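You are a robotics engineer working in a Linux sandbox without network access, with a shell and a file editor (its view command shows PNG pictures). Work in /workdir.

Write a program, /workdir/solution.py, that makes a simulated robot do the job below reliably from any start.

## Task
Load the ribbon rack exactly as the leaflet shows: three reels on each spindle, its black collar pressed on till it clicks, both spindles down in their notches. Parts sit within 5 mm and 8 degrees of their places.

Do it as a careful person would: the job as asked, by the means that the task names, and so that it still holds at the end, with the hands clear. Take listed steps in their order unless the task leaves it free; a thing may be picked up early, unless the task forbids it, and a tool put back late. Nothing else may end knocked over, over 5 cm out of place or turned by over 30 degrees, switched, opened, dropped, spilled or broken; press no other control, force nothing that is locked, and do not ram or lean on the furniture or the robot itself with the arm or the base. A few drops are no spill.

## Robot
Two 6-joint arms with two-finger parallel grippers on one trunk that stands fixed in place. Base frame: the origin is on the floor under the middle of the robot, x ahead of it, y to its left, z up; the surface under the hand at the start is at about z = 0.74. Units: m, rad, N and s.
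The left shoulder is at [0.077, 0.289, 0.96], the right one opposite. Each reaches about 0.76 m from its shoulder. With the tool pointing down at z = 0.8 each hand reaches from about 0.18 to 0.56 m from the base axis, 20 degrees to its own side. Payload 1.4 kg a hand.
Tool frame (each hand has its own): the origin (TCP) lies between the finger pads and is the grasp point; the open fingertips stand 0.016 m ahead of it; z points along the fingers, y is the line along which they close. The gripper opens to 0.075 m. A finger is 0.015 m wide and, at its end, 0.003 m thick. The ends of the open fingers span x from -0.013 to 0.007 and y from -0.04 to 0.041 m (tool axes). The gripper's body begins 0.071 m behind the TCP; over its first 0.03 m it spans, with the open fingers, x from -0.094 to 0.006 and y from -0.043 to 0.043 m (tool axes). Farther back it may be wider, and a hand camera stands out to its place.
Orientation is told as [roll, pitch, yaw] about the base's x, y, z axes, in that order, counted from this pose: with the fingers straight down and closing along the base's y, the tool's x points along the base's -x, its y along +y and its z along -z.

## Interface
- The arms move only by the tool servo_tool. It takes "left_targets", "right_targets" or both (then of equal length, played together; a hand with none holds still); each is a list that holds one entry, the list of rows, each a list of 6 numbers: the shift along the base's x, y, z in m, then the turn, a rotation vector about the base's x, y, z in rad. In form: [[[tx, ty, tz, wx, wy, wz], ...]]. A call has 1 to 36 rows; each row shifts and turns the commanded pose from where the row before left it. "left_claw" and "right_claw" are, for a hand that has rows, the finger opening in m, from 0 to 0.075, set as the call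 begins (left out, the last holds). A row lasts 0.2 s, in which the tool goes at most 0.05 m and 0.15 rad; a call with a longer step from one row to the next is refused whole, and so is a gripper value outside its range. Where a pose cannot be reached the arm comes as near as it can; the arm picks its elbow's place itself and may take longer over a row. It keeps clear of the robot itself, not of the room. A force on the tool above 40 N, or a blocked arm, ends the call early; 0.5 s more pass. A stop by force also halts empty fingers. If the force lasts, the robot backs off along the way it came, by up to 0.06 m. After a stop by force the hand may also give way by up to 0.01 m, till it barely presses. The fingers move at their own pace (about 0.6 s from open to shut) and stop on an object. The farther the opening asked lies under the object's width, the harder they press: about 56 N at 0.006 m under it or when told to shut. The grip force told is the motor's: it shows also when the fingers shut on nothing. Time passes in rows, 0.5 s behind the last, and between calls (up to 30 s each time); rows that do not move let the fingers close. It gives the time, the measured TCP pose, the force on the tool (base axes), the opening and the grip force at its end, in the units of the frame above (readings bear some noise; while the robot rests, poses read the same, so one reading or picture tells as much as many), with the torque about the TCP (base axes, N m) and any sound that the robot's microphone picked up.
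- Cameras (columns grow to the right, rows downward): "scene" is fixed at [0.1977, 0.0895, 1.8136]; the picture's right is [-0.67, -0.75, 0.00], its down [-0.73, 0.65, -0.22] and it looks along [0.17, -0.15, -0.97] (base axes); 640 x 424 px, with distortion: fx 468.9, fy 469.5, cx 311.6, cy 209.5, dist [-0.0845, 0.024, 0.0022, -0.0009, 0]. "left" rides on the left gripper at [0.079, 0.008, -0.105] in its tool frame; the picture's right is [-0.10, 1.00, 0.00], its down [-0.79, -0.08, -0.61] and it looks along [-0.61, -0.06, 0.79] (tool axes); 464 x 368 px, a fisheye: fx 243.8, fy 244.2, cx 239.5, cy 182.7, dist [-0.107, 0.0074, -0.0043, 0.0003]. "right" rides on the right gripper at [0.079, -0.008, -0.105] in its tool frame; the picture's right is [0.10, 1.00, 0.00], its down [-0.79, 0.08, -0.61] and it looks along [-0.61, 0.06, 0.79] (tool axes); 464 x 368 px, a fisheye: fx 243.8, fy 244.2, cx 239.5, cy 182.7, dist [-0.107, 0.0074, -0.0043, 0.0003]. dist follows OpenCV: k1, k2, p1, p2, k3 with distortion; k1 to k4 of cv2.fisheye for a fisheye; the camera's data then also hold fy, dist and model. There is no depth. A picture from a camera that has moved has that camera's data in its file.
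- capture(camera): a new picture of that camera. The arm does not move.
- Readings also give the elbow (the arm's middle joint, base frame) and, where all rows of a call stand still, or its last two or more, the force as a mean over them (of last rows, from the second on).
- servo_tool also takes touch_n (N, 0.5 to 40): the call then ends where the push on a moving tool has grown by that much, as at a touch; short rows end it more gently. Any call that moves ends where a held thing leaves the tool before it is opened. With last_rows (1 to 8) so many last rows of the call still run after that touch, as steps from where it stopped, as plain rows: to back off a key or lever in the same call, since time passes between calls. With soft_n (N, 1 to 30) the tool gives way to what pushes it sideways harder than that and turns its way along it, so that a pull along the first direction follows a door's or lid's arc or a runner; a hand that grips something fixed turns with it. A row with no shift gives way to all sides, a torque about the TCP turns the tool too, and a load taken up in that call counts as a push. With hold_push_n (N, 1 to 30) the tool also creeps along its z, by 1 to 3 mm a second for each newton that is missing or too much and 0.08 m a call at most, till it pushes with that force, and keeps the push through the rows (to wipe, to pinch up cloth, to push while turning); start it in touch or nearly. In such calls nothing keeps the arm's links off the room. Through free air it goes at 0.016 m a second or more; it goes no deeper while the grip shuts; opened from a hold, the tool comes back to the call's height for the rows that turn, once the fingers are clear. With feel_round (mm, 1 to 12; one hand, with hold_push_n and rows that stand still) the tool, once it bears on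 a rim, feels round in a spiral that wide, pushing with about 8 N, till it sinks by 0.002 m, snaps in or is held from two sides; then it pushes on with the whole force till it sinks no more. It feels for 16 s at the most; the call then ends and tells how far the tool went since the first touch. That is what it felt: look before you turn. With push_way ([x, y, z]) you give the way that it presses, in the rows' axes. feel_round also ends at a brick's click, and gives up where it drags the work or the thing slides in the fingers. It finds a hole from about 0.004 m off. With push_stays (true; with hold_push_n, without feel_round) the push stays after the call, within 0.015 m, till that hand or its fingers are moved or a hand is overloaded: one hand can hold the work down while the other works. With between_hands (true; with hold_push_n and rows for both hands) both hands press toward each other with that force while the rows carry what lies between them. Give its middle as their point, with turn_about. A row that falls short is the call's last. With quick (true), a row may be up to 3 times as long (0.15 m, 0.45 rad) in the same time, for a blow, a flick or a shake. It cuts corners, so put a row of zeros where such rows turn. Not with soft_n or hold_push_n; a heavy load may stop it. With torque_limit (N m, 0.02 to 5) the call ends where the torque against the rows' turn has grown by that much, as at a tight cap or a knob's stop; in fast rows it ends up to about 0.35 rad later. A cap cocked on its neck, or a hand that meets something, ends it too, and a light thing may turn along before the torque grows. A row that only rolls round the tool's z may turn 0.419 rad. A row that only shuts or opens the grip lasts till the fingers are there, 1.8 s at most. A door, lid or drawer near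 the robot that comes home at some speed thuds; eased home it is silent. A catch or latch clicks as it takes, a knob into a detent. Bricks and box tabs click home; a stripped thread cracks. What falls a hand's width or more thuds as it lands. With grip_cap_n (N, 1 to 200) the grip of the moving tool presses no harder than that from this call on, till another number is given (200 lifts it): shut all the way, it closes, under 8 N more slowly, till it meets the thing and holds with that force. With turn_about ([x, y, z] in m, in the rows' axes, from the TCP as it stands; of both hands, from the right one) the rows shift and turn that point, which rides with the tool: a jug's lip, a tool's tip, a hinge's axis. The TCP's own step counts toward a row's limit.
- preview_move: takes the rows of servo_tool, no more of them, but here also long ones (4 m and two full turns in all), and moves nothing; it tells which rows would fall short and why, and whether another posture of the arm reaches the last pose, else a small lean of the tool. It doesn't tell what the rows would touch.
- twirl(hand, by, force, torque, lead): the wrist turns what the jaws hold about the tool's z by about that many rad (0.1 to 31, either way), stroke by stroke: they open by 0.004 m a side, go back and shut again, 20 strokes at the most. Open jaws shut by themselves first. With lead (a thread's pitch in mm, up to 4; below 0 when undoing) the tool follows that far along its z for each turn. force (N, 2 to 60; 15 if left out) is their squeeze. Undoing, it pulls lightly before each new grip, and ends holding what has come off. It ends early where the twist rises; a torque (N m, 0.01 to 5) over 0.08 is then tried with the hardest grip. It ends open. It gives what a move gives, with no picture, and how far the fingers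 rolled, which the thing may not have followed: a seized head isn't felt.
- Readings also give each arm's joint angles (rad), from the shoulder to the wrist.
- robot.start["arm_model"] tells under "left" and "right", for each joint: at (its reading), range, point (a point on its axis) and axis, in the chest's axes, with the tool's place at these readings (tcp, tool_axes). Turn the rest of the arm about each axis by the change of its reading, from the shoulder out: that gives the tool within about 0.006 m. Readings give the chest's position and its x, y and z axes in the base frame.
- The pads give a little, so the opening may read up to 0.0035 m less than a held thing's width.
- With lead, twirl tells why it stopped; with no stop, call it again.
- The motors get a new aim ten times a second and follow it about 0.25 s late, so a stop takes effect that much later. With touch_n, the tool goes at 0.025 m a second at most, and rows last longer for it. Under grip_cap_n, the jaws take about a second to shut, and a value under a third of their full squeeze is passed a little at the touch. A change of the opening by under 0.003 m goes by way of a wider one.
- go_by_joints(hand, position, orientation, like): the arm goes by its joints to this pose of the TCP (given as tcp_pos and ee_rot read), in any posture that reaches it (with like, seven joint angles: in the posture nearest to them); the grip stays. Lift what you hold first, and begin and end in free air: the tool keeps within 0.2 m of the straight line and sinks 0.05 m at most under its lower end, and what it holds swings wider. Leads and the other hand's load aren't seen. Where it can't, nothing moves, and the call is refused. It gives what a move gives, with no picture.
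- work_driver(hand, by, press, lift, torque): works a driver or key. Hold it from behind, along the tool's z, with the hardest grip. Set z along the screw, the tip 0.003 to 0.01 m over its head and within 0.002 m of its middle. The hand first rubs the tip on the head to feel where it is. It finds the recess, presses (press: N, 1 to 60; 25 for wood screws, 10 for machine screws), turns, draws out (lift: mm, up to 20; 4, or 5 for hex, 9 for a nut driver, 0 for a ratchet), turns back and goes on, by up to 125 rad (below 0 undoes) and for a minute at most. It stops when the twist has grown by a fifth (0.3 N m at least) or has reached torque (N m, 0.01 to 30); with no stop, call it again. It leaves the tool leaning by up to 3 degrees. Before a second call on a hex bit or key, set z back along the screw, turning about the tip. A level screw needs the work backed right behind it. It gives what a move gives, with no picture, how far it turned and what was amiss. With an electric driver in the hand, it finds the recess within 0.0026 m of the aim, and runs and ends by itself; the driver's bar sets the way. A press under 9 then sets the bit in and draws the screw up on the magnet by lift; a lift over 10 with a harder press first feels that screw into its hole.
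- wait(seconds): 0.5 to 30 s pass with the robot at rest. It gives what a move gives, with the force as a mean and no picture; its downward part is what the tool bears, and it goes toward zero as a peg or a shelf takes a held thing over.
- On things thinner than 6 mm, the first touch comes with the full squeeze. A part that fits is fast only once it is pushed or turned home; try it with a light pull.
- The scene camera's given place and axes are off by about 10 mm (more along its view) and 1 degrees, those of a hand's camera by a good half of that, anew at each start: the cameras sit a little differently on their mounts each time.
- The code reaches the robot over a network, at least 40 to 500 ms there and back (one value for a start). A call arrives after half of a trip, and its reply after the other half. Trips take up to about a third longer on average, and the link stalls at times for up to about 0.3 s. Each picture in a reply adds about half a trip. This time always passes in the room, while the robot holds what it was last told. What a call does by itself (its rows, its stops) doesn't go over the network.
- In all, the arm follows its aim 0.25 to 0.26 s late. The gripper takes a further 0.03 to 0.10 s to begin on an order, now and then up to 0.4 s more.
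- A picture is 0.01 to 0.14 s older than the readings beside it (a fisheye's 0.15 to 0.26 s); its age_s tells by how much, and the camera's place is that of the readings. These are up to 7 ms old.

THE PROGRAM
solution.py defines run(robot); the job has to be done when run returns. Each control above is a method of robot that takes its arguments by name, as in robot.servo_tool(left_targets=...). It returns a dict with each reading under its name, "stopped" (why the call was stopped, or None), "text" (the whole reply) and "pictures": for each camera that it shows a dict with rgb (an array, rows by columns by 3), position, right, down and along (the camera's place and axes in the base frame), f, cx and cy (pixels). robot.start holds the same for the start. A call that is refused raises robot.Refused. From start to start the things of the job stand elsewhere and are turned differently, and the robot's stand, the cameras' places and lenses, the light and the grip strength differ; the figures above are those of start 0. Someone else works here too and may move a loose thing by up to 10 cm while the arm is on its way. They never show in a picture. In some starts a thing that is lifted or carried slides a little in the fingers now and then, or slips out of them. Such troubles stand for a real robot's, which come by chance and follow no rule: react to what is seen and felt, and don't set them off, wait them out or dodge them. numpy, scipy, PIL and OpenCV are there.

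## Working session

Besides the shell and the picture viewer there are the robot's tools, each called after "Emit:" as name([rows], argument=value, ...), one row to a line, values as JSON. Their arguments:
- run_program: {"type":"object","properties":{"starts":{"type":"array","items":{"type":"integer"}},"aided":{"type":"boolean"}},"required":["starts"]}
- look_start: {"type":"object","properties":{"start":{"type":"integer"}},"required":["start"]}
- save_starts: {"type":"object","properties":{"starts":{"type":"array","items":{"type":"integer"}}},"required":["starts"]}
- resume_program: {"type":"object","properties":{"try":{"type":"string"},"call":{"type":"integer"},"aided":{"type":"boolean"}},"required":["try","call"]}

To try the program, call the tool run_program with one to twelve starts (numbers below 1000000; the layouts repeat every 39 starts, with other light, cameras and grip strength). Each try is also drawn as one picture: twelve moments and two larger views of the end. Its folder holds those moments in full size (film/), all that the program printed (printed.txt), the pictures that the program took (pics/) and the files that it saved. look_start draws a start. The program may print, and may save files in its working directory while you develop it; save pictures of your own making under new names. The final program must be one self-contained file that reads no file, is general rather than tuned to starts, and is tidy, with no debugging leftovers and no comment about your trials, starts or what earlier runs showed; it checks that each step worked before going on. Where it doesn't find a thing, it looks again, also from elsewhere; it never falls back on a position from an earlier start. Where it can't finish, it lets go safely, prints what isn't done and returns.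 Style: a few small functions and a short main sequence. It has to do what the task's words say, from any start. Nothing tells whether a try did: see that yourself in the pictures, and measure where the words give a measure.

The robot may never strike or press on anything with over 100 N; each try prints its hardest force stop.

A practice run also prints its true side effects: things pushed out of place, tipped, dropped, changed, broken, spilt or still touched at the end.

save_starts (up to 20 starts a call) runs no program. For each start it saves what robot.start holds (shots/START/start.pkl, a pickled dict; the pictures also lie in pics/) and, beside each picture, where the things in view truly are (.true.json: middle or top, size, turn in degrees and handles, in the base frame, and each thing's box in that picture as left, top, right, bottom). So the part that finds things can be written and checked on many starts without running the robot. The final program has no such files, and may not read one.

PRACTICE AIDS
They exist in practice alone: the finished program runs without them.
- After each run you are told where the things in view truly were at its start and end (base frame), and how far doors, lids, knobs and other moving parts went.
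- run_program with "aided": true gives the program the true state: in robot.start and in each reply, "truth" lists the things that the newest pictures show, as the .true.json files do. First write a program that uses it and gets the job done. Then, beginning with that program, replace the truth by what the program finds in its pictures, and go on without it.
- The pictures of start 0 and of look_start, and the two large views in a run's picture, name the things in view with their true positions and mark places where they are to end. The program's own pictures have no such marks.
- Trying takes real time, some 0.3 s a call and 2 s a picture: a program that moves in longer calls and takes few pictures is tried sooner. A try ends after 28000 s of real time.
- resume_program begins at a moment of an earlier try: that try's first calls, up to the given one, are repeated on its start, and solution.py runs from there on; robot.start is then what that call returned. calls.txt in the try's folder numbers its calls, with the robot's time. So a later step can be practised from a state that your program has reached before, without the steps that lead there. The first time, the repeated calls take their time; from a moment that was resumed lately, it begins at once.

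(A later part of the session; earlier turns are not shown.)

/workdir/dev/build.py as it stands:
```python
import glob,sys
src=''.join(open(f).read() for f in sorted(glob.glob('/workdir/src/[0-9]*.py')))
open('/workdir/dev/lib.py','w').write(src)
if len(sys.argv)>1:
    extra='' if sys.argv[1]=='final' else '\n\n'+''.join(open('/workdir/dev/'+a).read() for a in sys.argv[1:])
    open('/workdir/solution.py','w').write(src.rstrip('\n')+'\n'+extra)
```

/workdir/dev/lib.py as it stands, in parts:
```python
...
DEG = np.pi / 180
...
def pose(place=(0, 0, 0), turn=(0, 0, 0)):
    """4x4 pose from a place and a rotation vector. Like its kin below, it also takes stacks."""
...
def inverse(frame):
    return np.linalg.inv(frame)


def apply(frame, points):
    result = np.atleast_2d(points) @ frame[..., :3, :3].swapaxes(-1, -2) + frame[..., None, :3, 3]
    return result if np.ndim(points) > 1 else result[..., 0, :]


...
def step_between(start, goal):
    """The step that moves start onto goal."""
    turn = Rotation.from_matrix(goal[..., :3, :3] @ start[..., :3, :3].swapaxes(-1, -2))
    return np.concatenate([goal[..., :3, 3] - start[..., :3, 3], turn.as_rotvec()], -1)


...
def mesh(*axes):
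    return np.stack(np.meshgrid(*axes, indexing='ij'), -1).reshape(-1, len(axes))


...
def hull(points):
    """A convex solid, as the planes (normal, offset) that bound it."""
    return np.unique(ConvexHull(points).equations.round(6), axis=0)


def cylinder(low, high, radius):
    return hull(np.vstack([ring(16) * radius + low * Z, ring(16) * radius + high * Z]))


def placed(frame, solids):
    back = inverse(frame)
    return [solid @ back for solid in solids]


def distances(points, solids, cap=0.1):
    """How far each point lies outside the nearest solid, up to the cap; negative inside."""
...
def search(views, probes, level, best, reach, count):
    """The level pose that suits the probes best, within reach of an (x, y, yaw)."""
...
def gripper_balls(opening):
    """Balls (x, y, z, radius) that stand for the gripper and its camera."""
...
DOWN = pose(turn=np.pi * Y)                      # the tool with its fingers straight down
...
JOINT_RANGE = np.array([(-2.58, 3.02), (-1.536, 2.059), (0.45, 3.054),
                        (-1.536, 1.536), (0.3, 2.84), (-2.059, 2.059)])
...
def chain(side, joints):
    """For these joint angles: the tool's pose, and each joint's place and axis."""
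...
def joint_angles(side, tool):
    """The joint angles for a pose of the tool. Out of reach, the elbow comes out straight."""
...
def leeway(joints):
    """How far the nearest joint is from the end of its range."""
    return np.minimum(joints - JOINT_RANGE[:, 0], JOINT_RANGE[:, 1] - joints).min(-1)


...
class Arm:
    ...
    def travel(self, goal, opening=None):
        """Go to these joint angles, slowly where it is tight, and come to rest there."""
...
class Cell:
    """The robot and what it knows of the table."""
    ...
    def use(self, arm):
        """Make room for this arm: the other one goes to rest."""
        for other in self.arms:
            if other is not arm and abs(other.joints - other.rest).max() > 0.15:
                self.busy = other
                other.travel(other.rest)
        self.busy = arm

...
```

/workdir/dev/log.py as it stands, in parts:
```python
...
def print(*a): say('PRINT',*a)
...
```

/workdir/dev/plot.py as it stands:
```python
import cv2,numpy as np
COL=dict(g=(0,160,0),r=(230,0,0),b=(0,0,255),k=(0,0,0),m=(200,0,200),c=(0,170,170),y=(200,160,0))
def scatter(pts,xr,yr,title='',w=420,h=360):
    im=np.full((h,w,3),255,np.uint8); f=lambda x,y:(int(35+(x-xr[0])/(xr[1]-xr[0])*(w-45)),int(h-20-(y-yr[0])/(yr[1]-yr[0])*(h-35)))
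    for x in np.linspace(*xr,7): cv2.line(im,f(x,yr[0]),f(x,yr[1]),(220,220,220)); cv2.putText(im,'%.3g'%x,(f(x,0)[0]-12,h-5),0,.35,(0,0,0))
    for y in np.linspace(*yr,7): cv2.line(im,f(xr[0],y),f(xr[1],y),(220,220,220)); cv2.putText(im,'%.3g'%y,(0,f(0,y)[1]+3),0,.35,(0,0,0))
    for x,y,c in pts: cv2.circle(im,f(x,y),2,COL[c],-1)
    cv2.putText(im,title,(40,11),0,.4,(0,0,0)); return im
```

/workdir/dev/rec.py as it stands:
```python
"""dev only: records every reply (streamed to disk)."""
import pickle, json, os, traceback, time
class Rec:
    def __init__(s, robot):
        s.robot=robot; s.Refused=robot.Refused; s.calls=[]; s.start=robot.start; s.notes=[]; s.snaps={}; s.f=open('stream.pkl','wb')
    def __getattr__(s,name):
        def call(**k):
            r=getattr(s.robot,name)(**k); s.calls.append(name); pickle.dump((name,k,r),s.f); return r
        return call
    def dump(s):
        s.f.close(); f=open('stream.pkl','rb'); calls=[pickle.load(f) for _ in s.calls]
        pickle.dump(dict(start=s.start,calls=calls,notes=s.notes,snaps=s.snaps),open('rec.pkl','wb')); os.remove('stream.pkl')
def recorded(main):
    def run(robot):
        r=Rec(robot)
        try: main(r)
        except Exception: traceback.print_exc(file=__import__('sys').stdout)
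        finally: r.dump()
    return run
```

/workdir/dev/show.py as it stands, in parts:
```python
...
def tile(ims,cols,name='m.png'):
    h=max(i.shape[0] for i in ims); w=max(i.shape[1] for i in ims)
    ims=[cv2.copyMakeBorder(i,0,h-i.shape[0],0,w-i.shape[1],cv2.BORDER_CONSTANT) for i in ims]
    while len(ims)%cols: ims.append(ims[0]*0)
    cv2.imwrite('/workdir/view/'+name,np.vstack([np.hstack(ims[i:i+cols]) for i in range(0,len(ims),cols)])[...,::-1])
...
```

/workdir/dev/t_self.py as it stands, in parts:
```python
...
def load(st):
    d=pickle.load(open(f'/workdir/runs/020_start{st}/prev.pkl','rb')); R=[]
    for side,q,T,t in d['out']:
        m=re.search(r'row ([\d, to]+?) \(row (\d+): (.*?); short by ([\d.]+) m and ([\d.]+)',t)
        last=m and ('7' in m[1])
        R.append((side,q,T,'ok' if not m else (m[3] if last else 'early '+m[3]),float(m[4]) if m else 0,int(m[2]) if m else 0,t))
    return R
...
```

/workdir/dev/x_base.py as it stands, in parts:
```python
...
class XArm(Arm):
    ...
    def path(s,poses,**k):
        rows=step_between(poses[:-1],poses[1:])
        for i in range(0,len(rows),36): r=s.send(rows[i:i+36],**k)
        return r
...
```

View /workdir/view/m.png

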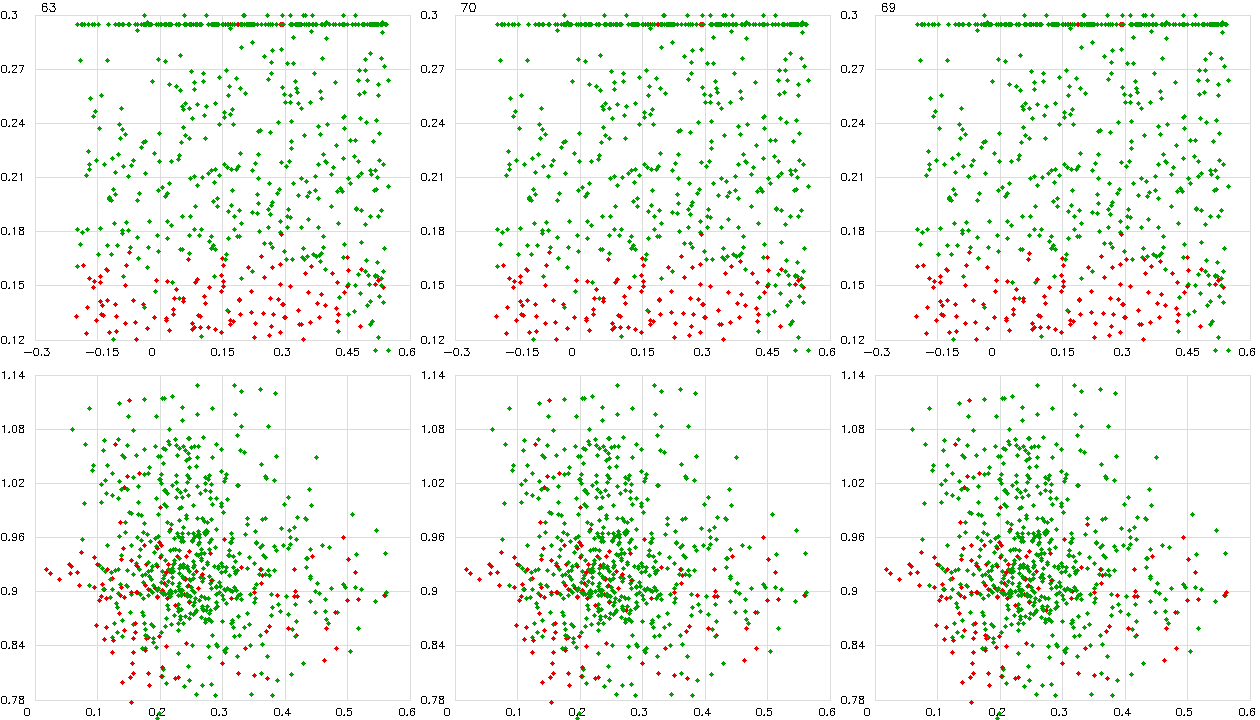

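```bash
cd /workdir; cat > /tmp/a.py <<'E'
import sys; sys.path.insert(0,'/workdir/dev')
from t_self import *
R=load(69); b=gripper_balls(.075)
P=np.array([apply(r[2],b[:,:3]) for r in R]); bad=np.array([r[3]!='ok' for r in R]); short=np.array([r[4] for r in R])
res=[]
for x in np.arange(.14,.185,.005):
  for y in np.arange(.40,.52,.01):
    for z1 in np.arange(.84,.90,.01):
      for z0 in (.6,.78,.8):
        g=(distances(P,[hull(mesh((-.2,x),(-y,y),(z0,z1)))],.1)-b[:,3]).min(1)
        res.append((((g<0)!=bad).sum(),x,y,z0,z1))
res.sort(); print(np.array(res[:6])*1e3)
_,x,y,z0,z1=res[0]
dd=(distances(P,[hull(mesh((-.2,x),(-y,y),(z0,z1)))],.1)-b[:,3]); g=dd.min(1)
for i in np.flatnonzero((g<0)!=bad):
    r=R[i]; cam=apply(r[2],(0.079,0,-0.106))
    print(r[3][-4:],r[0],'gap %.0f short %.0f'%(g[i]*1e3,short[i]*1e3),'ball',b[dd[i].argmin()]*1e3,'at',P[i,dd[i].argmin()]*1e3,'tcp',r[2][:3,3]*1e3,'q',(r[1]*57.3).round(),'cam r %.0f z %.0f'%(np.hypot(cam[0]-.06,cam[1]-.3*r[0])*1e3,cam[2]*1e3))
E
python3 /tmp/a.py
```

```text
[[28000.   165.   430.   800.   860.]
 [28000.   165.   440.   800.   860.]
 [29000.   165.   420.   800.   860.]
 [29000.   165.   440.   800.   850.]
 [30000.   165.   400.   800.   860.]
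 [30000.   165.   420.   800.   850.]]
ok -1 gap -7 short 0 ball [  79.    0. -106.   24.] at [ 182.1 -280.2  848.9] tcp [ 263.7 -221.9  762.7] q [ 21.  11. 150.   7.  87. -14.] cam r 124 z 849
body -1 gap 23 short 20 ball [ -4.4 -37.5  16.    0. ] at [ 133.  -121.7  882.7] tcp [ 145.3 -157.6  898.2] q [112. -43. 163.  56. 126. -97.] cam r 167 z 1030
body -1 gap 47 short 8 ball [  6.  -37.5  16.    0. ] at [ 170.4 -191.6  907.4] tcp [ 141.9 -216.6  923.5] q [ 65. -35. 141.  73.  89. -75.] cam r 147 z 1028
body -1 gap 4 short 9 ball [  6.  -52.5 -32.    0. ] at [ 164.1 -433.7  803.7] tcp [ 213.2 -414.2  771.6] q [-49.  31. 128.  41.  81.  24.] cam r 164 z 899
body -1 gap 50 short 31 ball [ -44.    0. -120.   50.] at [  37.2 -191.1 1044.6] tcp [ 144.8 -169.2  979.3] q [117. -32. 143.  81. 128. -71.] cam r 152 z 1111
body -1 gap 50 short 9 ball [ -44.    0. -120.   50.] at [ 156.  -215.9 1036.7] tcp [ 175.5 -294.   937.4] q [ 47. -27. 140.  77. 106. -56.] cam r 130 z 1063
body -1 gap 8 short 19 ball [-94.  -37.5 -56.    0. ] at [  96.3 -385.8  867.6] tcp [ 201.  -339.   882.9] q [-73. -10. 155.  55.  56.  57.] cam r 144 z 1015
ok -1 gap -20 short 0 ball [  79.    0. -106.   24.] at [ 166.8 -109.   864.1] tcp [232.4 -46.8 767.6] q [ 55.  29. 121.  24.  91.  11.] cam r 219 z 864
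body 1 gap 1 short 4 ball [  79.    0. -106.   24.] at [190.  145.9 805.7] tcp [279.2 243.  796.4] q [ 40.   8. 152.  17. 139.  86.] cam r 202 z 806
ok 1 gap -8 short 0 ball [  79.    0. -106.   24.] at [175.9  46.5 875.9] tcp [265.3  29.1 780.1] q [ 50.  31. 112.  31.  94.  39.] cam r 279 z 876
ok -1 gap -11 short 0 ball [  79.    0. -106.   24.] at [146.2 -93.8 873.2] tcp [ 277.6 -100.7  860.2] q [ 59.  -3. 145.  11. 131.  51.] cam r 223 z 873
body -1 gap 3 short 3 ball [  79.    0. -106.   24.] at [192.5 144.1 824.1] tcp [304.1  74.4 811.7] q [ 69.  54.  70.  68. 137. 106.] cam r 463 z 824
ok -1 gap -0 short 0 ball [-94.   62.3 -56.    0. ] at [ 164.6 -243.   818.4] tcp [ 248.2 -317.2  760.3] q [  7.   8. 157.  16.  89. -97.] cam r 230 z 865
ok -1 gap -11 short 0 ball [  79.    0. -106.   24.] at [161.8  64.2 873.3] tcp [239.   37.  769.5] q [ 56.  40. 101.  39.  92.  76.] cam r 378 z 873
ok 1 gap -4 short 0 ball [-53.1 -52.5 -32.    0. ] at [161.1  75.8 852.4] tcp [233.9  85.2 817.3] q [ 58.  15. 127.  37.  87. -69.] cam r 269 z 919
ok -1 gap -7 short 0 ball [  79.    0. -106.   24.] at [ 174.8 -427.2  877. ] tcp [ 262.1 -453.1  781.1] q [-35.  17. 134.  22.  88. -19.] cam r 171 z 877
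body -1 gap 30 short 17 ball [  6.  -41.1   9.    0. ] at [ 194.7 -330.5  883.5] tcp [ 195.4 -289.4  894.3] q [ 12. -70. 161.  50. 100.  12.] cam r 18 z 925
body -1 gap 8 short 4 ball [  79.    0. -106.   24.] at [  96.9 -192.4  891.9] tcp [157.7 -75.1 894.6] q [ 70. -44. 166.   4.  96.   4.] cam r 114 z 892
body -1 gap 1 short 17 ball [  79.    0. -106.   24.] at [ 189.7 -352.   799.3] tcp [ 275.9 -450.9  783.4] q [-28.   6. 170. -40. 105.  15.] cam r 140 z 799
ok -1 gap -15 short 0 ball [  79.    0. -106.   24.] at [144.5 158.9 868.8] tcp [258.5 110.9 822.3] q [ 71.  49.  72.  62. 123.  94.] cam r 467 z 869
ok -1 gap -19 short 0 ball [  79.    0. -106.   24.] at [ 160.6 -223.2  864.6] tcp [ 271.9 -161.4  828.9] q [ 35. -14. 160.  -4.  93.   4.] cam r 127 z 865
body -1 gap 36 short 24 ball [  79.    0. -106.   24.] at [ 117.4 -303.8  919.6] tcp [ 183.1 -189.2  913.4] q [ 18. -66. 161.  44.  59. -30.] cam r 58 z 920
ok -1 gap -9 short 0 ball [  79.    0. -106.   24.] at [ 180.4 -427.5  864.3] tcp [ 275.1 -475.2  785.3] q [-39.  14. 138.  12.  86. -12.] cam r 175 z 864
ok -1 gap -1 short 0 ball [  79.    0. -106.   24.] at [ 178.3 -242.9  882.9] tcp [ 240.4 -196.   776.1] q [ 31.  17. 138.  26.  90.  -6.] cam r 131 z 883
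body -1 gap 9 short 18 ball [  6.   44.5 -10.    0. ] at [ 173.8 -250.8  867.1] tcp [ 192.9 -292.2  860.9] q [  0. -51. 162.  43.  85. -11.] cam r 25 z 920
body -1 gap 2 short 4 ball [-53.1  52.5 -32.    0. ] at [167.2  54.6 851. ] tcp [232.8  29.6 810.1] q [ 64.  31. 104.  38.  83. -46.] cam r 316 z 900
body -1 gap 3 short 6 ball [  6.   62.3 -56.    0. ] at [167.7 -92.5 824. ] tcp [233.2 -71.1 776. ] q [ 49.  14. 143.   1.  76. -31.] cam r 195 z 838
ok -1 gap -0 short 0 ball [  6.  -62.3 -56.    0. ] at [ 164.8 -210.4  850.7] tcp [ 196.8 -156.4  794.9] q [ 36.   5. 146.  28.  91.  60.] cam r 187 z 899
```

```bash
cd /workdir; sed -n '/TAKE/,$p' runs/018_start70/log.txt | cut -c1-170 | head -12
cat > dev/x_prev.py <<'E'
import pickle
def _main(robot):
    D['robot']=robot
    cell=Cell(robot); cell.use(None); rng=np.random.default_rng(2); out=[]
    for a in cell.arms:
        if abs(a.joints-a.rest).max()>.02: a.travel(a.rest)
    n=0; ped=[hull(mesh((-0.2,0.172),(-0.45,0.45),(0.79,0.866)))]; b=gripper_balls(.075)
    while n<900:
        a=cell.arms[rng.integers(2)] if rng.random()<.3 else cell.arms[1]
        near=n%3
        p=np.array([rng.uniform(.15,.3),a.side*(rng.uniform(.12,.48) if near else rng.uniform(-.3,0.05)),rng.uniform(.76,1.0)])
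        T=pose(p,rng.uniform(-np.pi,np.pi)*Z)@pose(turn=-rng.uniform(-45,45)*DEG*Y)@DOWN
        q=joint_angles(a.side,T)
        if n==0: a=cell.arms[1]; q=np.array([-0.582,-0.21,2.497,0.696,1.572,-0.091]); T=chain(-1,q)[0]; p=T[:3,3]
        if leeway(q)<.08: continue
        cam=apply(T,(0.079,0,-0.106))
        if near and np.hypot(cam[0]-.06,cam[1]-.3*a.side)>.17: continue
        g=(distances(apply(T,b[:,:3]),ped,.3)-b[:,3]).min()
        if g<0 : continue
        n+=1
        hi=np.clip(joint_angles(a.side,pose((max(.3-p[0],0),0,max(.97-p[2],0)))@T),*(JOINT_RANGE+[.05,-.05]).T)
        Q=np.vstack([np.linspace(a.joints,hi,4),np.linspace(hi,q,17)[1:]]); way=chain(a.side,Q)[0]
        try: t=robot.preview_move(**{a.name+'_targets':[step_between(way[:-1],way[1:]).tolist()]})['text']
        except robot.Refused as e: t='refused '+str(e)
        out.append((a.side,Q,T,t))
    pickle.dump(dict(out=out,board=cell.board,state={k:v for k,v in cell.state.items() if k!='pictures'}),open('prev.pkl','wb'))
run=recorded(_main)
E
python3 dev/build.py log.py x_prev.py
```

```text
  18    36s TAKE spindle by right cost 0.0 lean 10 from [-125.  -287.6   -1. ] to [   0.  -135.     1.5]
  19    48s      travel r [-132.4 -284.3  146.3] lag [ -1.    1.6 -12.9] F [-1.   1.4 -0.1] 
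  20    48s   look r  492/729 [-0.1  2.2 -0.5  0.4 -0.2  0.1]
  20    48s     fit spindle 0 0.75 at [-125.3 -287.    -2.2] moved [ 1.   0.1 -1.2] axis [ 0.4  0.1 57.3] turned 1.3
  21    49s      glide r [-132.6 -282.   145.8] lag [  3.6  -2.4 -48.9] F [0.1 1.4 0.1] 
  22    50s      nudge r [  5.4  -3.5 -68.3] [-132.6 -282.   145.8] lag [   9.1   -5.9 -117.2] F [0.6 1.  1.1] 
  23    50s      nudge r [  5.4  -3.5 -68.3] [-132.7 -282.   145.7] lag [  14.6   -9.4 -185.4] F [-0.2 -0.3  1.3] 
  24    51s      nudge r [  5.5  -3.5 -68.2] [-132.7 -282.   145.7] lag [  20.1  -13.  -253.6] F [0.4 0.4 1.1] 
  24    51s PRINT Setback: the hand does not get round the spindle part.
  24    51s RECOVER 1
  24    51s TAKE spindle by right cost 0.0 lean 10 from [-125.3 -287.    -2.2] to [   0.  -135.     1.5]
  24    51s PRINT Setback: row 1 steps farther than a row can; nothing moved.
```

Emit:
run_program(starts=[70], aided=true)

```text
start 70: the program ran to its end; ended at 135 s after 902 calls; force stops 0; side effects: none; picture: runs/021_start70/film.png
truly, at the start (base frame, m): wooden spindle middle [0.486, 0.052, 0.813], turned -121.0 degrees; red ribbon reel middle [0.487, -0.352, 0.76], turned 174.0 degrees; white ribbon reel middle [0.214, 0.113, 0.76], turned -144.0 degrees; green ribbon reel middle [0.274, 0.011, 0.76], turned -20.0 degrees; wooden spindle middle [0.214, -0.402, 0.813], turned 7.0 degrees; blue ribbon reel middle [0.296, -0.39, 0.76], turned 45.0 degrees; yellow ribbon reel middle [0.393, 0.177, 0.76], turned -118.0 degrees; pink ribbon reel middle [0.435, -0.49, 0.751], turned 3.0 degrees; black collar middle [0.203, -0.23, 0.755], turned -72.0 degrees; black collar middle [0.361, -0.306, 0.755], turned 130.0 degrees; ribbon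 rack middle [0.36, -0.115, 0.796], turned -90.0 degrees; ribbon project board middle [0.34, -0.115, 0.754], turned -90.0 degrees; ribbon leaflet middle [0.677, -0.094, 0.873], turned -101.0 degrees
truly, at the end (base frame, m): wooden spindle middle [0.486, 0.052, 0.813], turned -121.0 degrees; red ribbon reel middle [0.487, -0.352, 0.76], turned 174.0 degrees; white ribbon reel middle [0.214, 0.113, 0.76], turned -144.0 degrees; green ribbon reel middle [0.274, 0.011, 0.76], turned -20.0 degrees; wooden spindle middle [0.214, -0.402, 0.813], turned 7.0 degrees; blue ribbon reel middle [0.296, -0.39, 0.76], turned 45.0 degrees; yellow ribbon reel middle [0.393, 0.177, 0.76], turned -118.0 degrees; pink ribbon reel middle [0.435, -0.49, 0.751], turned 3.0 degrees; black collar middle [0.203, -0.23, 0.755], turned -72.0 degrees; black collar middle [0.361, -0.306, 0.755], turned 130.0 degrees; ribbon rack middle [0.36, -0.115, 0.796], turned -90.0 degrees; ribbon project board middle [0.34, -0.115, 0.754], turned -90.0 degrees
```

```bash
cd /workdir; cat > /tmp/a.py <<'E'
import sys; sys.path.insert(0,'/workdir/dev')
from lib import *
import pickle,re,collections
from plot import scatter; from show import tile
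np.set_printoptions(precision=1,suppress=True,linewidth=200)
d=pickle.load(open('runs/021_start70/prev.pkl','rb'))['out']; print(d[0][3][:200])
pts=[];pts2=[];pts3=[];rows=[]
ped=[hull(mesh((-0.2,0.172),(-0.45,0.45),(0.79,0.866)))]; b=gripper_balls(.075)
print(collections.Counter(re.sub(r'[\d.]+','',t.split(':')[2].split(';')[0]) if 'short' in t else t[:30] for _,_,_,t in d))
for side,Q,T,t in d:
    m=re.search(r'\(row (\d+): (.*?); short by ([\d.]+) m and ([\d.]+)',t)
    q=Q[int(m[1])] if m else Q[-1]; T=chain(side,q)[0]
    c='g' if not m else 'r' if 'body' in m[2] else 'b' if 'other' in m[2] else 'm'
    cam=apply(T,(0.079,0,-0.106)); r=np.hypot(cam[0]-.06,cam[1]-.3*side)
    pts.append((r,cam[2],c)); pts2.append((q[1]*57.3,q[2]*57.3,c)); pts3.append((cam[0],cam[1]*side,c))
    if m and r>.125:
        rows.append((c,side,'tcp',T[:3,3]*1e3,'cam',cam*1e3,'r %.0f'%(r*1e3),(q*57.3).round(),m[3],'ped %.0f'%((distances(apply(T,b[:,:3]),ped,.3)-b[:,3]).min()*1e3)))
tile([scatter(pts,(0,.24),(.78,1.14),'cam r z'),scatter(pts2,(-90,90),(30,180),'q2 q3'),scatter(pts3,(0,.42),(-.4,.5),'cam x y')],3)
for r in rows[:30]: print(*r)
print(len(rows))
E
python3 /tmp/a.py
```

```text
every row is in reach
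Counter({'every row is in reach': 802, " the arm would meet the robot's body": 95, ' the arm would meet the other arm': 3})
r 1 tcp [156.7 403.1 921.6] cam [ 197.6  388.9 1046.5] r 164 [-86. -29. 144.  69.  73.  74.] 0.01 ped 39
r -1 tcp [ 219.6 -325.9  915.6] cam [ 235.2 -312.4 1046.2] r 176 [-55. -31. 151.  63.  62.  84.] 0.011 ped 33
r -1 tcp [ 186.2 -277.3  930.8] cam [ 190.4 -259.6 1061.8] r 137 [-43. -23. 144.  74.  65.  56.] 0.012 ped 49
r 1 tcp [156.5 392.7 897.6] cam [209.  322.5 996.5] r 151 [-56. -29. 144.  63.  95.  71.] 0.005 ped 15
r -1 tcp [ 184.  -314.4  883. ] cam [ 192.6 -251.5  999. ] r 141 [-35. -25. 148.  61.  83.  63.] 0.01 ped 1
r -1 tcp [ 241.4 -289.4  944.2] cam [ 258.8 -306.9 1074.1] r 199 [  41.  -37.  146.   64.  115. -103.] 0.007 ped 61
r 1 tcp [201.  252.7 924.8] cam [ 201.4  251.6 1057. ] r 150 [-37. -21. 149.  68.  57.  62.] 0.012 ped 43
r -1 tcp [ 241.7 -276.9  940.9] cam [ 234.7 -259.3 1071.8] r 179 [-35. -47. 154.  59.  58. 102.] 0.005 ped 54
r -1 tcp [ 161.6 -247.   939.1] cam [  96.3 -180.2 1032.7] r 125 [ 19. -36. 137.  75.  97.  64.] 0.007 ped 56
r -1 tcp [ 197.2 -270.9  915.6] cam [ 199.4 -264.7 1047.6] r 144 [-44. -20. 149.  67.  60.  60.] 0.011 ped 34
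r -1 tcp [ 219.5 -247.   923.6] cam [ 217.7 -244.3 1055.7] r 167 [-34. -36. 155.  62.  54.  87.] 0.008 ped 41
r -1 tcp [ 196.6 -207.   900.9] cam [ 210.3 -228.5 1030.6] r 166 [ 81. -39. 158.  55. 119. -86.] 0.009 ped 16
r -1 tcp [ 235.3 -320.1  941.8] cam [ 267.7 -289.1 1066.1] r 208 [-35. -37. 143.  67.  75. 108.] 0.006 ped 58
r -1 tcp [ 180.2 -260.4  886.7] cam [ 204.9 -309.1 1007. ] r 145 [ 52. -25. 149.  62. 101. -64.] 0.006 ped 4
r -1 tcp [ 208.8 -383.6  992.4] cam [ 207.2 -380.  1124.6] r 168 [ 24. -40. 142.  78. 128. -90.] 0.008 ped 111
r -1 tcp [ 159.9 -243.6  935.8] cam [ 104.9 -161.6 1023.7] r 146 [ 25. -37. 138.  77. 101.  81.] 0.009 ped 53
r -1 tcp [ 185.1 -398.2  977.8] cam [ 185.5 -407.7 1109.6] r 165 [ 13. -32. 140.  79. 122. -77.] 0.007 ped 96
r -1 tcp [ 169.8 -154.1  898.3] cam [ 169.7 -155.8 1030.5] r 181 [ 99. -12. 149.  53. 125. -71.] 0.007 ped 16
r -1 tcp [ 150.2 -376.8  929.4] cam [ 139.9 -401.7 1058.8] r 129 [ 11. -25. 144.  75. 111. -54.] 0.012 ped 47
r -1 tcp [ 205.1 -298.2  948.3] cam [ 250.3 -246.6 1061.3] r 198 [-22. -38. 138.  77.  85. 111.] 0.008 ped 65
r -1 tcp [ 185.4 -267.3  917.2] cam [ 189.4 -198.5 1029.9] r 164 [-12. -33. 143.  71.  85.  81.] 0.006 ped 35
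r 1 tcp [196.1 295.4 915.8] cam [152.3 415.9 948.1] r 148 [ -29.  -30.  143.   74.   51. -102.] 0.007 ped 34
r -1 tcp [ 243.5 -285.2  932.2] cam [ 255.8 -294.8 1063.5] r 196 [ 45. -34. 149.  61. 120. -98.] 0.005 ped 50
r -1 tcp [155.7 -46.9 957.7] cam [ 156.4  -47.1 1089.9] r 271 [ 97.  11. 112.  73. 123. -64.] 0.008 ped 76
r -1 tcp [ 227.2 -263.9  962.5] cam [ 234.6 -269.3 1094.4] r 177 [ 60. -31. 142.  73. 122. -82.] 0.003 ped 81
r -1 tcp [ 189.2 -288.3  903.5] cam [ 197.9 -306.3 1034.2] r 138 [ 56. -19. 148.  66. 114. -56.] 0.008 ped 21
r -1 tcp [ 150.5 -220.6  919.3] cam [ 220.3 -292.1 1005.8] r 161 [ 45. -35. 141.  74.  78. -90.] 0.006 ped 36
r 1 tcp [180.7 293.1 916.6] cam [ 191.   350.6 1035.3] r 140 [ 36. -29. 143.  71.  99. -63.] 0.007 ped 34
r -1 tcp [ 181.1 -307.6  932.7] cam [ 196.1 -246.  1048.7] r 146 [-35. -32. 140.  75.  82.  69.] 0.003 ped 50
r -1 tcp [ 242.5 -290.3  939.4] cam [ 236.2 -287.9 1071.5] r 177 [-43. -52. 158.  59.  54. 111.] 0.004 ped 56
51
```

View /workdir/view/m.png

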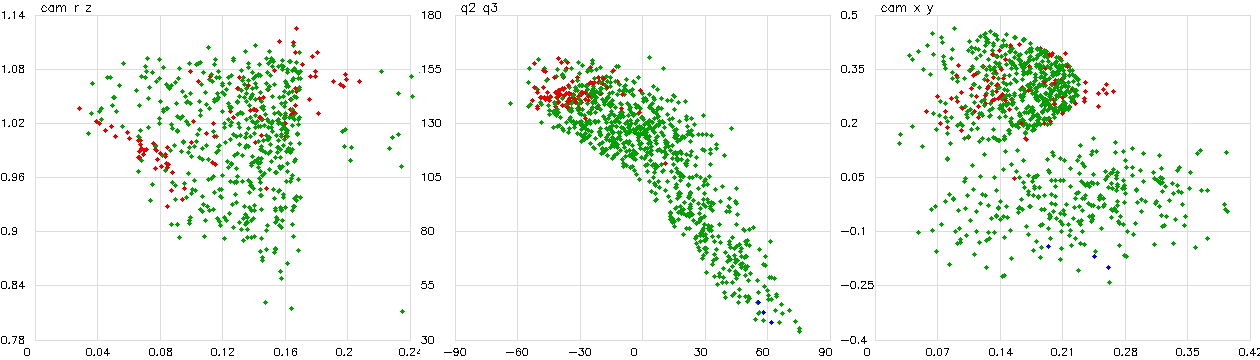

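```bash
cd /workdir; cat > /tmp/a.py <<'E'
import sys; sys.path.insert(0,'/workdir/dev')
from t_self import *
R=[(r[0],r[1],r[3]!='ok',r[4]) for r in load(69) if r[5] in(0,7)]
for side,Q,T,t in pickle.load(open('runs/021_start70/prev.pkl','rb'))['out']:
    m=re.search(r'\(row (\d+): (.*?); short by ([\d.]+) m and ([\d.]+)',t)
    R.append((side,Q[int(m[1])] if m else Q[-1],bool(m),float(m[3]) if m else 0))
R+=[(-1,np.array([-0.588,-0.326,2.424,0.862,1.559,-0.098]),True,0),(-1,np.array([-0.302,-0.501,2.314,1.319,1.543,-0.049]),True,0),(-1,np.array([1.225,0.85,1.033,1.319,1.552,-0.079]),True,0),(1,np.array([0.471,-0.042,2.527,0.658,1.37,1.552]),True,0),(-1,np.array([1.096,0.515,1.859,0.674,1.501,-0.454]),True,0)]
b=gripper_balls(.075); T=np.array([chain(r[0],r[1])[0] for r in R]); P=apply(T,b[:,:3]); bad=np.array([r[2] for r in R])
def gap(S): return (distances(P,S,.2)-b[:,3]).min(1)
ped=gap([hull(mesh((-.2,.17),(-.45,.45),(.79,.865)))])
print('ped',ped[-5:]*1e3)
for r in (.07,.08,.085,.09,.1):
  for top in (1.0,1.03,1.06,1.1,1.2):
    sh=gap([placed(pose((.06,y,0)),[cylinder(.8,top,r)])[0] for y in(-.3,.3)]); g=np.minimum(ped,sh)
    print(r,top,'missed',(bad&(g>0)).sum(),'needless',(~bad&(g<0)).sum(),'of',bad.sum(),(~bad).sum(),sh[-5:-3]*1e3)
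sh=gap([placed(pose((.06,y,0)),[cylinder(.8,1.06,.085)])[0] for y in(-.3,.3)]); g=np.minimum(ped,sh)
for i in np.flatnonzero(bad&(g>0)): print(R[i][0],T[i,:3,3]*1e3,(R[i][1]*57.3).round(),'gap %.0f %.0f'%(ped[i]*1e3,sh[i]*1e3),R[i][3],'body',apply(T[i],(-.09,0,-.09))*1e3)
E
python3 /tmp/a.py
```

```text
ped [15.  68.2 -1.5 -5.2 -1.4]
0.07 1.0 missed 11 needless 83 of 218 1368 [-11.4  23.8]
0.07 1.03 missed 10 needless 105 of 218 1368 [-11.4   1.4]
0.07 1.06 missed 9 needless 128 of 218 1368 [-11.4 -28.6]
0.07 1.1 missed 9 needless 132 of 218 1368 [-11.4 -68.5]
0.07 1.2 missed 9 needless 132 of 218 1368 [-11.4 -68.5]
0.08 1.0 missed 5 needless 125 of 218 1368 [-21.2  15.4]
0.08 1.03 missed 4 needless 157 of 218 1368 [-21.2   1.4]
0.08 1.06 missed 3 needless 175 of 218 1368 [-21.2 -28.6]
0.08 1.1 missed 3 needless 181 of 218 1368 [-21.2 -68.6]
0.08 1.2 missed 3 needless 181 of 218 1368 [-21.2 -78.3]
0.085 1.0 missed 4 needless 150 of 218 1368 [-26.1  14.6]
0.085 1.03 missed 4 needless 181 of 218 1368 [-26.1   1.4]
0.085 1.06 missed 3 needless 201 of 218 1368 [-26.1 -28.6]
0.085 1.1 missed 3 needless 208 of 218 1368 [-26.1 -68.6]
0.085 1.2 missed 3 needless 208 of 218 1368 [-26.1 -83.2]
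0.09 1.0 missed 3 needless 174 of 218 1368 [-31.   13.7]
0.09 1.03 missed 3 needless 205 of 218 1368 [-31.    1.4]
0.09 1.06 missed 2 needless 230 of 218 1368 [-31.  -28.6]
0.09 1.1 missed 2 needless 238 of 218 1368 [-31.  -68.6]
0.09 1.2 missed 2 needless 238 of 218 1368 [-31.  -88.1]
0.1 1.0 missed 2 needless 235 of 218 1368 [-39.6   4.2]
0.1 1.03 missed 1 needless 275 of 218 1368 [-40.8  -5.6]
0.1 1.06 missed 1 needless 302 of 218 1368 [-40.8 -28.6]
0.1 1.1 missed 1 needless 313 of 218 1368 [-40.8 -68.6]
0.1 1.2 missed 1 needless 313 of 218 1368 [-40.8 -97.9]
-1 [157.7 -75.1 894.6] [ 70. -44. 166.   4.  96.   4.] gap 3 3 0.004 body [ 148.1  -93.7 1020.1]
-1 [ 169.8 -154.1  898.3] [ 99. -12. 149.  53. 125. -71.] gap 17 11 0.007 body [  44.8 -139.5  916.7]
-1 [155.7 -46.9 957.7] [ 97.  11. 112.  73. 123. -64.] gap 77 123 0.008 body [ 34.2 -14.  976.8]
```

```bash
cd /workdir; cat > dev/rims.py <<'E'
"""rims.py glob : sightings round long peck series"""
import sys,glob,re
for p in sorted(x for g in sys.argv[1].split(',') for x in glob.glob('/workdir/runs/'+g)):
    L=open(p+'/log.txt').read().splitlines(); blocks=[]; 
    for l in L:
        if 'TAKE' in l or 'RECOVER' in l: blocks.append([])
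        if blocks: blocks[-1].append(l)
    for b in blocks:
        if any((m:=re.search(r'RIM .* calls (\d+)',l)) and int(m[1])>int(sys.argv[2]) for l in b):
            print('=====',p[14:]); put=False
            for i,l in enumerate(b):
                put|='PUT' in l
                if 'TAKE' in l or put and any(k in l for k in (' hold ',' fit ','RIM','look','PRINT')):
                    x=re.sub(r' +',' ',l[:4]+l[11:]).replace('[ ','[')
                    if 'RIM' in l: x+=' @'+re.findall(r'\[.*?\]',b[i-1])[1]
                    print(x[:150])
E
python3 dev/rims.py "018_start59,018_start60,018_start61" 19
```

```text
===== 018_start59
 92 TAKE white by left cost 0.5 lean 20 from [49.7 320.8 -0. ] to [0. -135. 52.9]
 100 look l 432/741 [-0.8 0.7 -3. 0.5 -0.4 0.2]
 100 hold white True 0.87 best 0.87 [-2.1 0.1 -1. 0.1 0.7 -0. ] foot [1.9 -134.7 154.1]
 100 fit spindle 1 0.88 at [-0.1 -135. 1.6] moved [-0. -1. 0.9] axis [0.5 -0.2 57.3] turned 0.6
 103 RIM white left 128 True calls 1 @[  -1.1 -134.2  113.8]
 106 look l 435/730 [0.5 -0.2 -1.7 -0. 0.1 -0.1]
 106 hold white True 0.83 best 0.83 [-0. -0. 0. -0.3 -0. 0.1] foot [0.8 -136.5 124.2]
 106 fit spindle 1 0.91 at [0.1 -135.3 1.8] moved [0.1 -1.4 1.1] axis [0.3 -0.2 57.3] turned 0.6
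 143 RIM white left 99 False calls 35 @[   2.5 -136.6  100.7]
 145 look l 448/709 [-0.9 -0.4 0.6 -0. 0. -0.1]
 145 hold white True 0.83 best 0.83 [0. -0. -0. -0. 0.1 0. ] foot [0.1 -135.7 114. ]
 145 fit spindle 1 0.95 at [0.8 -136.2 1.6] moved [0.4 -1.5 0.9] axis [0. 0.4 57.3] turned 0.2
 148 RIM white left 99 True calls 1 @[   1.4 -136.2   90.2]
 154 look l 473/833 [0.6 -0. -0.3 -0. 0. 0. ]
 154 fit white 0 0.62 at [-0.5 -134.7 54.6] moved [-0.4 0.2 1.7] axis [0.9 -0.5 57.3] turned 1.0
===== 018_start59
 175 TAKE collar by right cost 0.6 lean 20 from [-137.8 61.3 -0.6] to [0. -135. 98.4]
 184 look r 844/1008 [-1. 1.9 0.9 0.1 -0.1 0.1]
 184 hold collar True 0.85 best 0.85 [-0. -0.2 -0.4 -0. 0.6 0. ] foot [-2.9 -131.6 152.1]
 184 fit spindle 3 0.65 at [0.2 -135.2 1.6] moved [0.1 -1.5 0.9] axis [0.2 -0.4 57.3] turned 0.7
 214 RIM collar right 128 False calls 28 @[   1.  -136.   132.3]
 216 look r 837/1021 [0.9 -1.8 -0.1 0.1 -0. -0.2]
 216 hold collar True 0.87 best 0.87 [0.1 -0. -0.2 0.1 -0.1 -0. ] foot [0.2 -137.8 146. ]
 216 fit spindle 3 0.72 at [0.1 -135.1 2.1] moved [-0.1 -1. 1.4] axis [0.1 -0. 57.3] turned 0.3
 219 RIM collar right 128 True calls 1 @[   0.5 -136.   122.3]
 225 look r 839/1023 [-0.4 0.7 -0.2 -0. 0. 0. ]
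 225 fit collar 0 0.71 at [1.2 -133.9 97.9] moved [1.2 1.1 -0.5] axis [-0.3 0.4 57.3] turned 0.5
===== 018_start59
 245 TAKE spindle by left cost 0.1 lean 20 from [170.7 242. -10.7] to [0. -135. 1.5]
 254 look l 539/850 [-0.8 -0.7 -4.2 1.3 -0.5 0. ]
 254 hold spindle True 0.38 best 0.76 [-0.9 0.1 -7. 0.2 -3.3 -0.1] foot [-1.9 -134.5 47.8]
 286 RIM spindle left 19 False calls 30 @[   1.  -137.5   24.3]
 288 look l 537/837 [0.6 1. 0.1 0. -0.1 0.1]
 288 hold spindle True 0.76 best 0.76 [-0.6 -0.1 -0.9 0.1 1.8 -0. ] foot [0.3 -133.3 39.5]
 292 look l 543/836 [-0.1 -0.1 -0.3 0. 0. -0.1]
 292 hold spindle True 0.75 best 0.75 [-0.1 -0. -0.1 0. 0.2 -0. ] foot [0.3 -133.5 39.2]
 298 RIM spindle left 19 True calls 4 @[  -0.6 -135.2    9.9]
 303 look l 491/833 [-0.3 -0.6 -0.3 -0. 0. -0. ]
 303 fit spindle 0 0.80 at [0.6 -135. 1.1] moved [0.6 0. -0.4] axis [-0. 0. 57.3] turned 0.0
===== 018_start59
 303 TAKE blue by left cost 0.1 lean 20 from [-105.1 -177. -0. ] to [0. -135. 30.9]
 312 look l 479/778 [-2.3 -3.9 2.2 -0.2 -0.1 -0.4]
 312 hold blue True 0.78 best 0.78 [1.9 0.2 0.1 -0.2 -1.2 0.1] foot [-3.5 -138.7 153.3]
 312 fit spindle 0 0.71 at [1. -135.3 0.9] moved [0.1 0.3 -0.1] axis [-0.3 0.6 57.3] turned 0.6
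 317 RIM blue left 128 True calls 3 @[   0.8 -133.   113.3]
 344 RIM blue left 99 False calls 26 @[  -0.5 -133.8  100.1]
 346 look l 488/764 [1.6 1.8 0.3 -0.1 0. 0.3]
 346 hold blue True 0.77 best 0.77 [-0. -0. 0. -0. -0. 0.] foot [0.6 -132.4 116.4]
 346 fit spindle 0 0.82 at [0.3 -135.4 1. ] moved [0. 0. -0.1] axis [0.2 0.4 57.3] turned 0.5
 350 RIM blue left 99 True calls 2 @[  -1.4 -133.3   88.1]
 356 look l 520/869 [0.9 0.7 -0.6 0.1 0.1 0.1]
 356 fit blue 0 0.97 at [0.2 -134.9 31.4] moved [0.2 0.1 0.5] axis [-0.1 0.2 57.3] turned 0.2
===== 018_start59
 417 TAKE collar by left cost 0.7 lean 20 from [-113.6 -132.6 -1.3] to [0. -135. 98.4]
 427 look l 440/761 [-0.4 -2.6 1.1 -0.2 -0. -0.1]
 427 hold collar True 0.93 best 0.93 [1.9 0. 1.2 -0.2 -0.3 0.1] foot [-3.2 -140. 151.5]
 427 fit spindle 3 0.79 at [-0.6 -133.8 2.6] moved [-0.4 0.6 1.5] axis [0.7 -0.6 57.3] turned 0.9
 461 RIM collar left 128 False calls 32 @[   0.1 -135.   128.6]
 463 look l 455/758 [1.6 1.7 -0.4 0. 0.1 0.2]
 463 hold collar True 0.92 best 0.92 [-0. 0. 0.1 -0.2 0. 0.1] foot [1.6 -134.8 147.5]
 463 fit spindle 3 0.82 at [-0.2 -135. 2.2] moved [-0.8 0.1 1.1] axis [-0.1 0.1 57.3] turned 0.1
 475 RIM collar left 128 True calls 10 @[  -1.2 -135.7  116.8]
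 481 look l 488/821 [-0.5 -0.1 -0.6 0. -0.1 0. ]
 481 fit collar 0 0.79 at [0.2 -136. 97.5] moved [0.3 -1. -0.9] axis [0.6 -0.1 57.3] turned 0.6
===== 018_start60
 119 TAKE green by right cost 0.8 lean 10 from [-111.7 -45.6 0.7] to [0. -135. 74.9]
 128 look r 735/945 [-1.3 1.6 0.3 -0.1 -0.1 0.3]
 128 hold green True 0.70 best 0.75 [0.1 -0.1 -0.8 -0.4 -0.2 0.1] foot [-1.3 -132.3 156.3]
 128 fit spindle 2 0.42 at [1.2 -134.9 0.7] moved [0.2 -0.6 -0. ] axis [-0.8 -0.3 57.3] turned 1.0
 131 RIM green right 128 True calls 1 @[  -0.2 -135.7  123.5]
 163 RIM green right 99 False calls 31 @[   0.7 -136.4  103. ]
 165 look r 764/944 [0.7 -1.2 -0.3 0.1 0.1 -0.1]
 165 hold green True 0.80 best 0.80 [-0.3 -0. 0.3 0.1 -0.4 -0. ] foot [1.5 -137. 119.3]
 165 fit spindle 2 0.78 at [-0.7 -135.3 1.6] moved [0.4 -0.7 0.8] axis [1. -0.1 57.3] turned 1.0
 195 RIM green right 99 True calls 28 @[  -0.  -136.3   91.7]
 200 look r 840/1062 [0.2 -0.2 0.1 -0.1 0. -0.1]
 200 fit green 0 0.88 at [0.4 -135.8 76.3] moved [0.4 -0.8 1.4] axis [-0.3 -0.1 57.3] turned 0.3
===== 018_start61
 117 TAKE green by right cost 0.1 lean 20 from [-113.4 -87.9 0.7] to [0. -135. 74.9]
 126 look r 759/991 [-1.5 1.4 -0.3 0.2 -0. 0.1]
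 126 hold green True 0.74 best 0.74 [0.8 -0.5 -1.8 0.5 -0.3 -0.2] foot [-4.7 -134.4 156.4]
 126 fit spindle 2 0.66 at [-0.1 -137. 1.7] moved [-0.5 -0.9 1.6] axis [0.6 1. 57.3] turned 0.6
 148 RIM green right 128 True calls 20 @[   1.9 -134.6  121.4]
 177 RIM green right 99 False calls 28 @[   1.  -135.3  101. ]
 179 look r 755/961 [0.3 -1.3 -0.4 -0.1 0. -0.2]
 179 hold green True 0.63 best 0.78 [-1.5 0.4 1.7 -0.4 -0.8 0.1] foot [-0.7 -136.8 110.9]
 179 fit spindle 2 0.63 at [-0.7 -136.2 1.4] moved [-0.9 -0.4 1.3] axis [0.8 0.7 57.3] turned 0.5
 185 RIM green right 99 True calls 4 @[   1.9 -136.    90.9]
 190 look r 785/1029 [0.2 0.1 -0.4 0. 0.1 0. ]
 190 fit green 0 0.91 at [0.7 -135.2 75.9] moved [0.5 -0.2 1. ] axis [-0.8 -0.1 57.3] turned 0.8
===== 018_start61
 227 TAKE spindle by left cost 0.4 lean 30 from [61.3 200.3 0.1] to [0. -135. 1.5]
 236 look l 646/797 [-1.3 -0.7 -2. 0.6 -0.1 -0. ]
 236 hold spindle True 0.75 best 0.75 [0.6 -0. -0.4 0.1 -0.6 -0.1] foot [0. -132.3 46.1]
 262 RIM spindle left 19 False calls 24 @[  -0.1 -135.7   19. ]
 264 look l 648/808 [0.8 0.6 0. 0. -0.1 0.1]
 264 hold spindle True 0.72 best 0.72 [0.3 -0. -0.9 -0.2 2.1 0.1] foot [-3.6 -129.6 28.2]
 270 look l 645/817 [-0.6 -0.5 -0.4 -0.1 -0. -0.1]
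 270 fit spindle 0 0.89 at [-0.1 -134.7 0.8] moved [-0.1 0.2 -0.7] axis [-0. -0.1 57.3] turned 0.1
```

```bash
cd /workdir; cat > /tmp/a.py <<'E'
import sys; sys.path.insert(0,'/workdir/dev')
from lib import *
import pickle
np.set_printoptions(precision=1,suppress=True,linewidth=200)
def rd(st,a): return pose(st[a+'_tcp_pos'],Rotation.from_euler('xyz',st[a+'_ee_rot']).as_rotvec())@DOWN
def cam(p): return pose(p['position'],Rotation.from_matrix(np.array([p['right'],p['down'],p['along']]).T).as_rotvec())
d=pickle.load(open('runs/018_start59/rec.pkl','rb')); C=d['calls']
print([ (k,v) for k,v in C[183][2].items() if k not in('pictures','truth')], {k:v for k,v in C[183][2]['pictures']['right'].items() if k!='rgb'})
M={a:inverse(rd(d['start'],a))@cam(d['start']['pictures'][a]) for a in('left','right')}
for n in d['notes']:
    c=n['call']; a=n['cam']; side=1 if a=='left' else -1
    if c<170 or c>360: continue
    prev=[x[2] for x in C[:c] if x[0]!='capture']; nxt=[x[2] for x in C[c:] if x[0]!='capture']
    p=C[c-1][2]['pictures'][a]; R=rd(prev[-1],a); Rp=cam(p)@inverse(M[a])
    q=joint_angles(side,R)
    hist=[(np.array(x[a+'_joint angles'])[0])*1e3 for x in prev[-4:]]
    print(c,a[0],'pic-reply',step_between(R,Rp)[:3]*1e3,'dq',(joint_angles(side,Rp)-q)*1e3,'q1 hist',np.diff(hist).round(),'age',p.get('age_s'))
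E
python3 /tmp/a.py
```

```text
[('stopped', None), ('text', 'taken'), ('taken', '')] {'position': array([ 0.4, -0.1,  1. ]), 'right': array([-0.6,  0.8, -0. ]), 'down': array([0.5, 0.4, 0.8]), 'along': array([ 0.6,  0.5, -0.6]), 'f': 243.8, 'cx': 239.5, 'cy': 182.7, 'fy': 244.2, 'dist': array([-0.1,  0. , -0. ,  0. ]), 'model': 'fisheye', 'age_s': 0.23}
175 l pic-reply [-0.4 -0.4  0. ] dq [ 1.1 -1.7  3.1 -2.9 -0.1 -0.6] q1 hist [0. 0. 0.] age 0.235
178 r pic-reply [-0.4 -0.4  0.4] dq [ 0.3 -3.1  4.3 -1.4 -0.  -0.2] q1 hist [   0.    0. 1618.] age 0.221
184 r pic-reply [-0.  -0.   0.1] dq [ 0.2 -1.8  2.8 -2.4  0.6 -0.4] q1 hist [  -2.   -2. -478.] age 0.23
216 r pic-reply [ 0.4 -0.7  0.5] dq [-2.  -3.2  3.3 -2.7 -0.9 -1.4] q1 hist [3. 0. 2.] age 0.224
225 r pic-reply [-0.2 -0.2  0.2] dq [-0.2 -2.1  2.7 -1.4 -0.4 -0.3] q1 hist [ 0. -2. -1.] age 0.232
228 r pic-reply [0.4 0.3 0.4] dq [ 0.5 -1.  -0.3 -1.6  0.1  2.2] q1 hist [  -1. -330.  -14.] age 0.227
234 r pic-reply [-0.1 -0.1  0.4] dq [-0.6 -0.6 -1.1  3.  -2.  -1.8] q1 hist [  0.  -5. 450.] age 0.223
245 r pic-reply [-0.5  0.   0.2] dq [ 0.8 -1.2  0.1  2.3  0.1 -1.2] q1 hist [  2.  -2. -31.] age 0.241
248 l pic-reply [0.5 0.4 0.3] dq [-0.7  1.6 -4.   1.4 -0.5 -0.8] q1 hist [  0.   0. 536.] age 0.257
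254 l pic-reply [-0.8 -0.5  0.2] dq [ 2.3 -0.6  0.3  0.9  2.   1.7] q1 hist [  0.   1. 817.] age 0.248
288 l pic-reply [-0.3 -0.6  0.2] dq [ 2.   1.1 -2.7  1.7  2.6  0.8] q1 hist [ 0.  0. -2.] age 0.254
292 l pic-reply [-0.4 -0.4 -0. ] dq [ 1.6  0.1 -0.1 -0.   1.7  0.4] q1 hist [ 2. -2.  0.] age 0.242
303 l pic-reply [-0.6 -0.1  0.2] dq [ 1.2 -2.5  3.6 -1.6  1.1  1.3] q1 hist [ 2.  0. -4.] age 0.25
305 l pic-reply [-0.8 -0.3  0. ] dq [ 2.8 -1.2  2.1 -1.5  3.4  1.8] q1 hist [  0.  -4. 213.] age 0.255
312 l pic-reply [-0.5 -0.3  0. ] dq [ 1.9 -2.1  3.8 -2.1  2.8  0.8] q1 hist [   0.   -2. -220.] age 0.254
346 l pic-reply [-0.6 -0.6  0.2] dq [ 2.2 -1.3  1.5 -1.   2.4  1.2] q1 hist [-1.  1.  0.] age 0.237
356 l pic-reply [-0.3 -0.6  0.1] dq [ 1.4  0.7 -1.4  0.4  0.9  0.4] q1 hist [4. 0. 0.] age 0.228
358 l pic-reply [0.6 0.2 0.3] dq [-0.3  1.5 -3.5  1.8  0.2 -0.7] q1 hist [   0.    0. -793.] age 0.239
```

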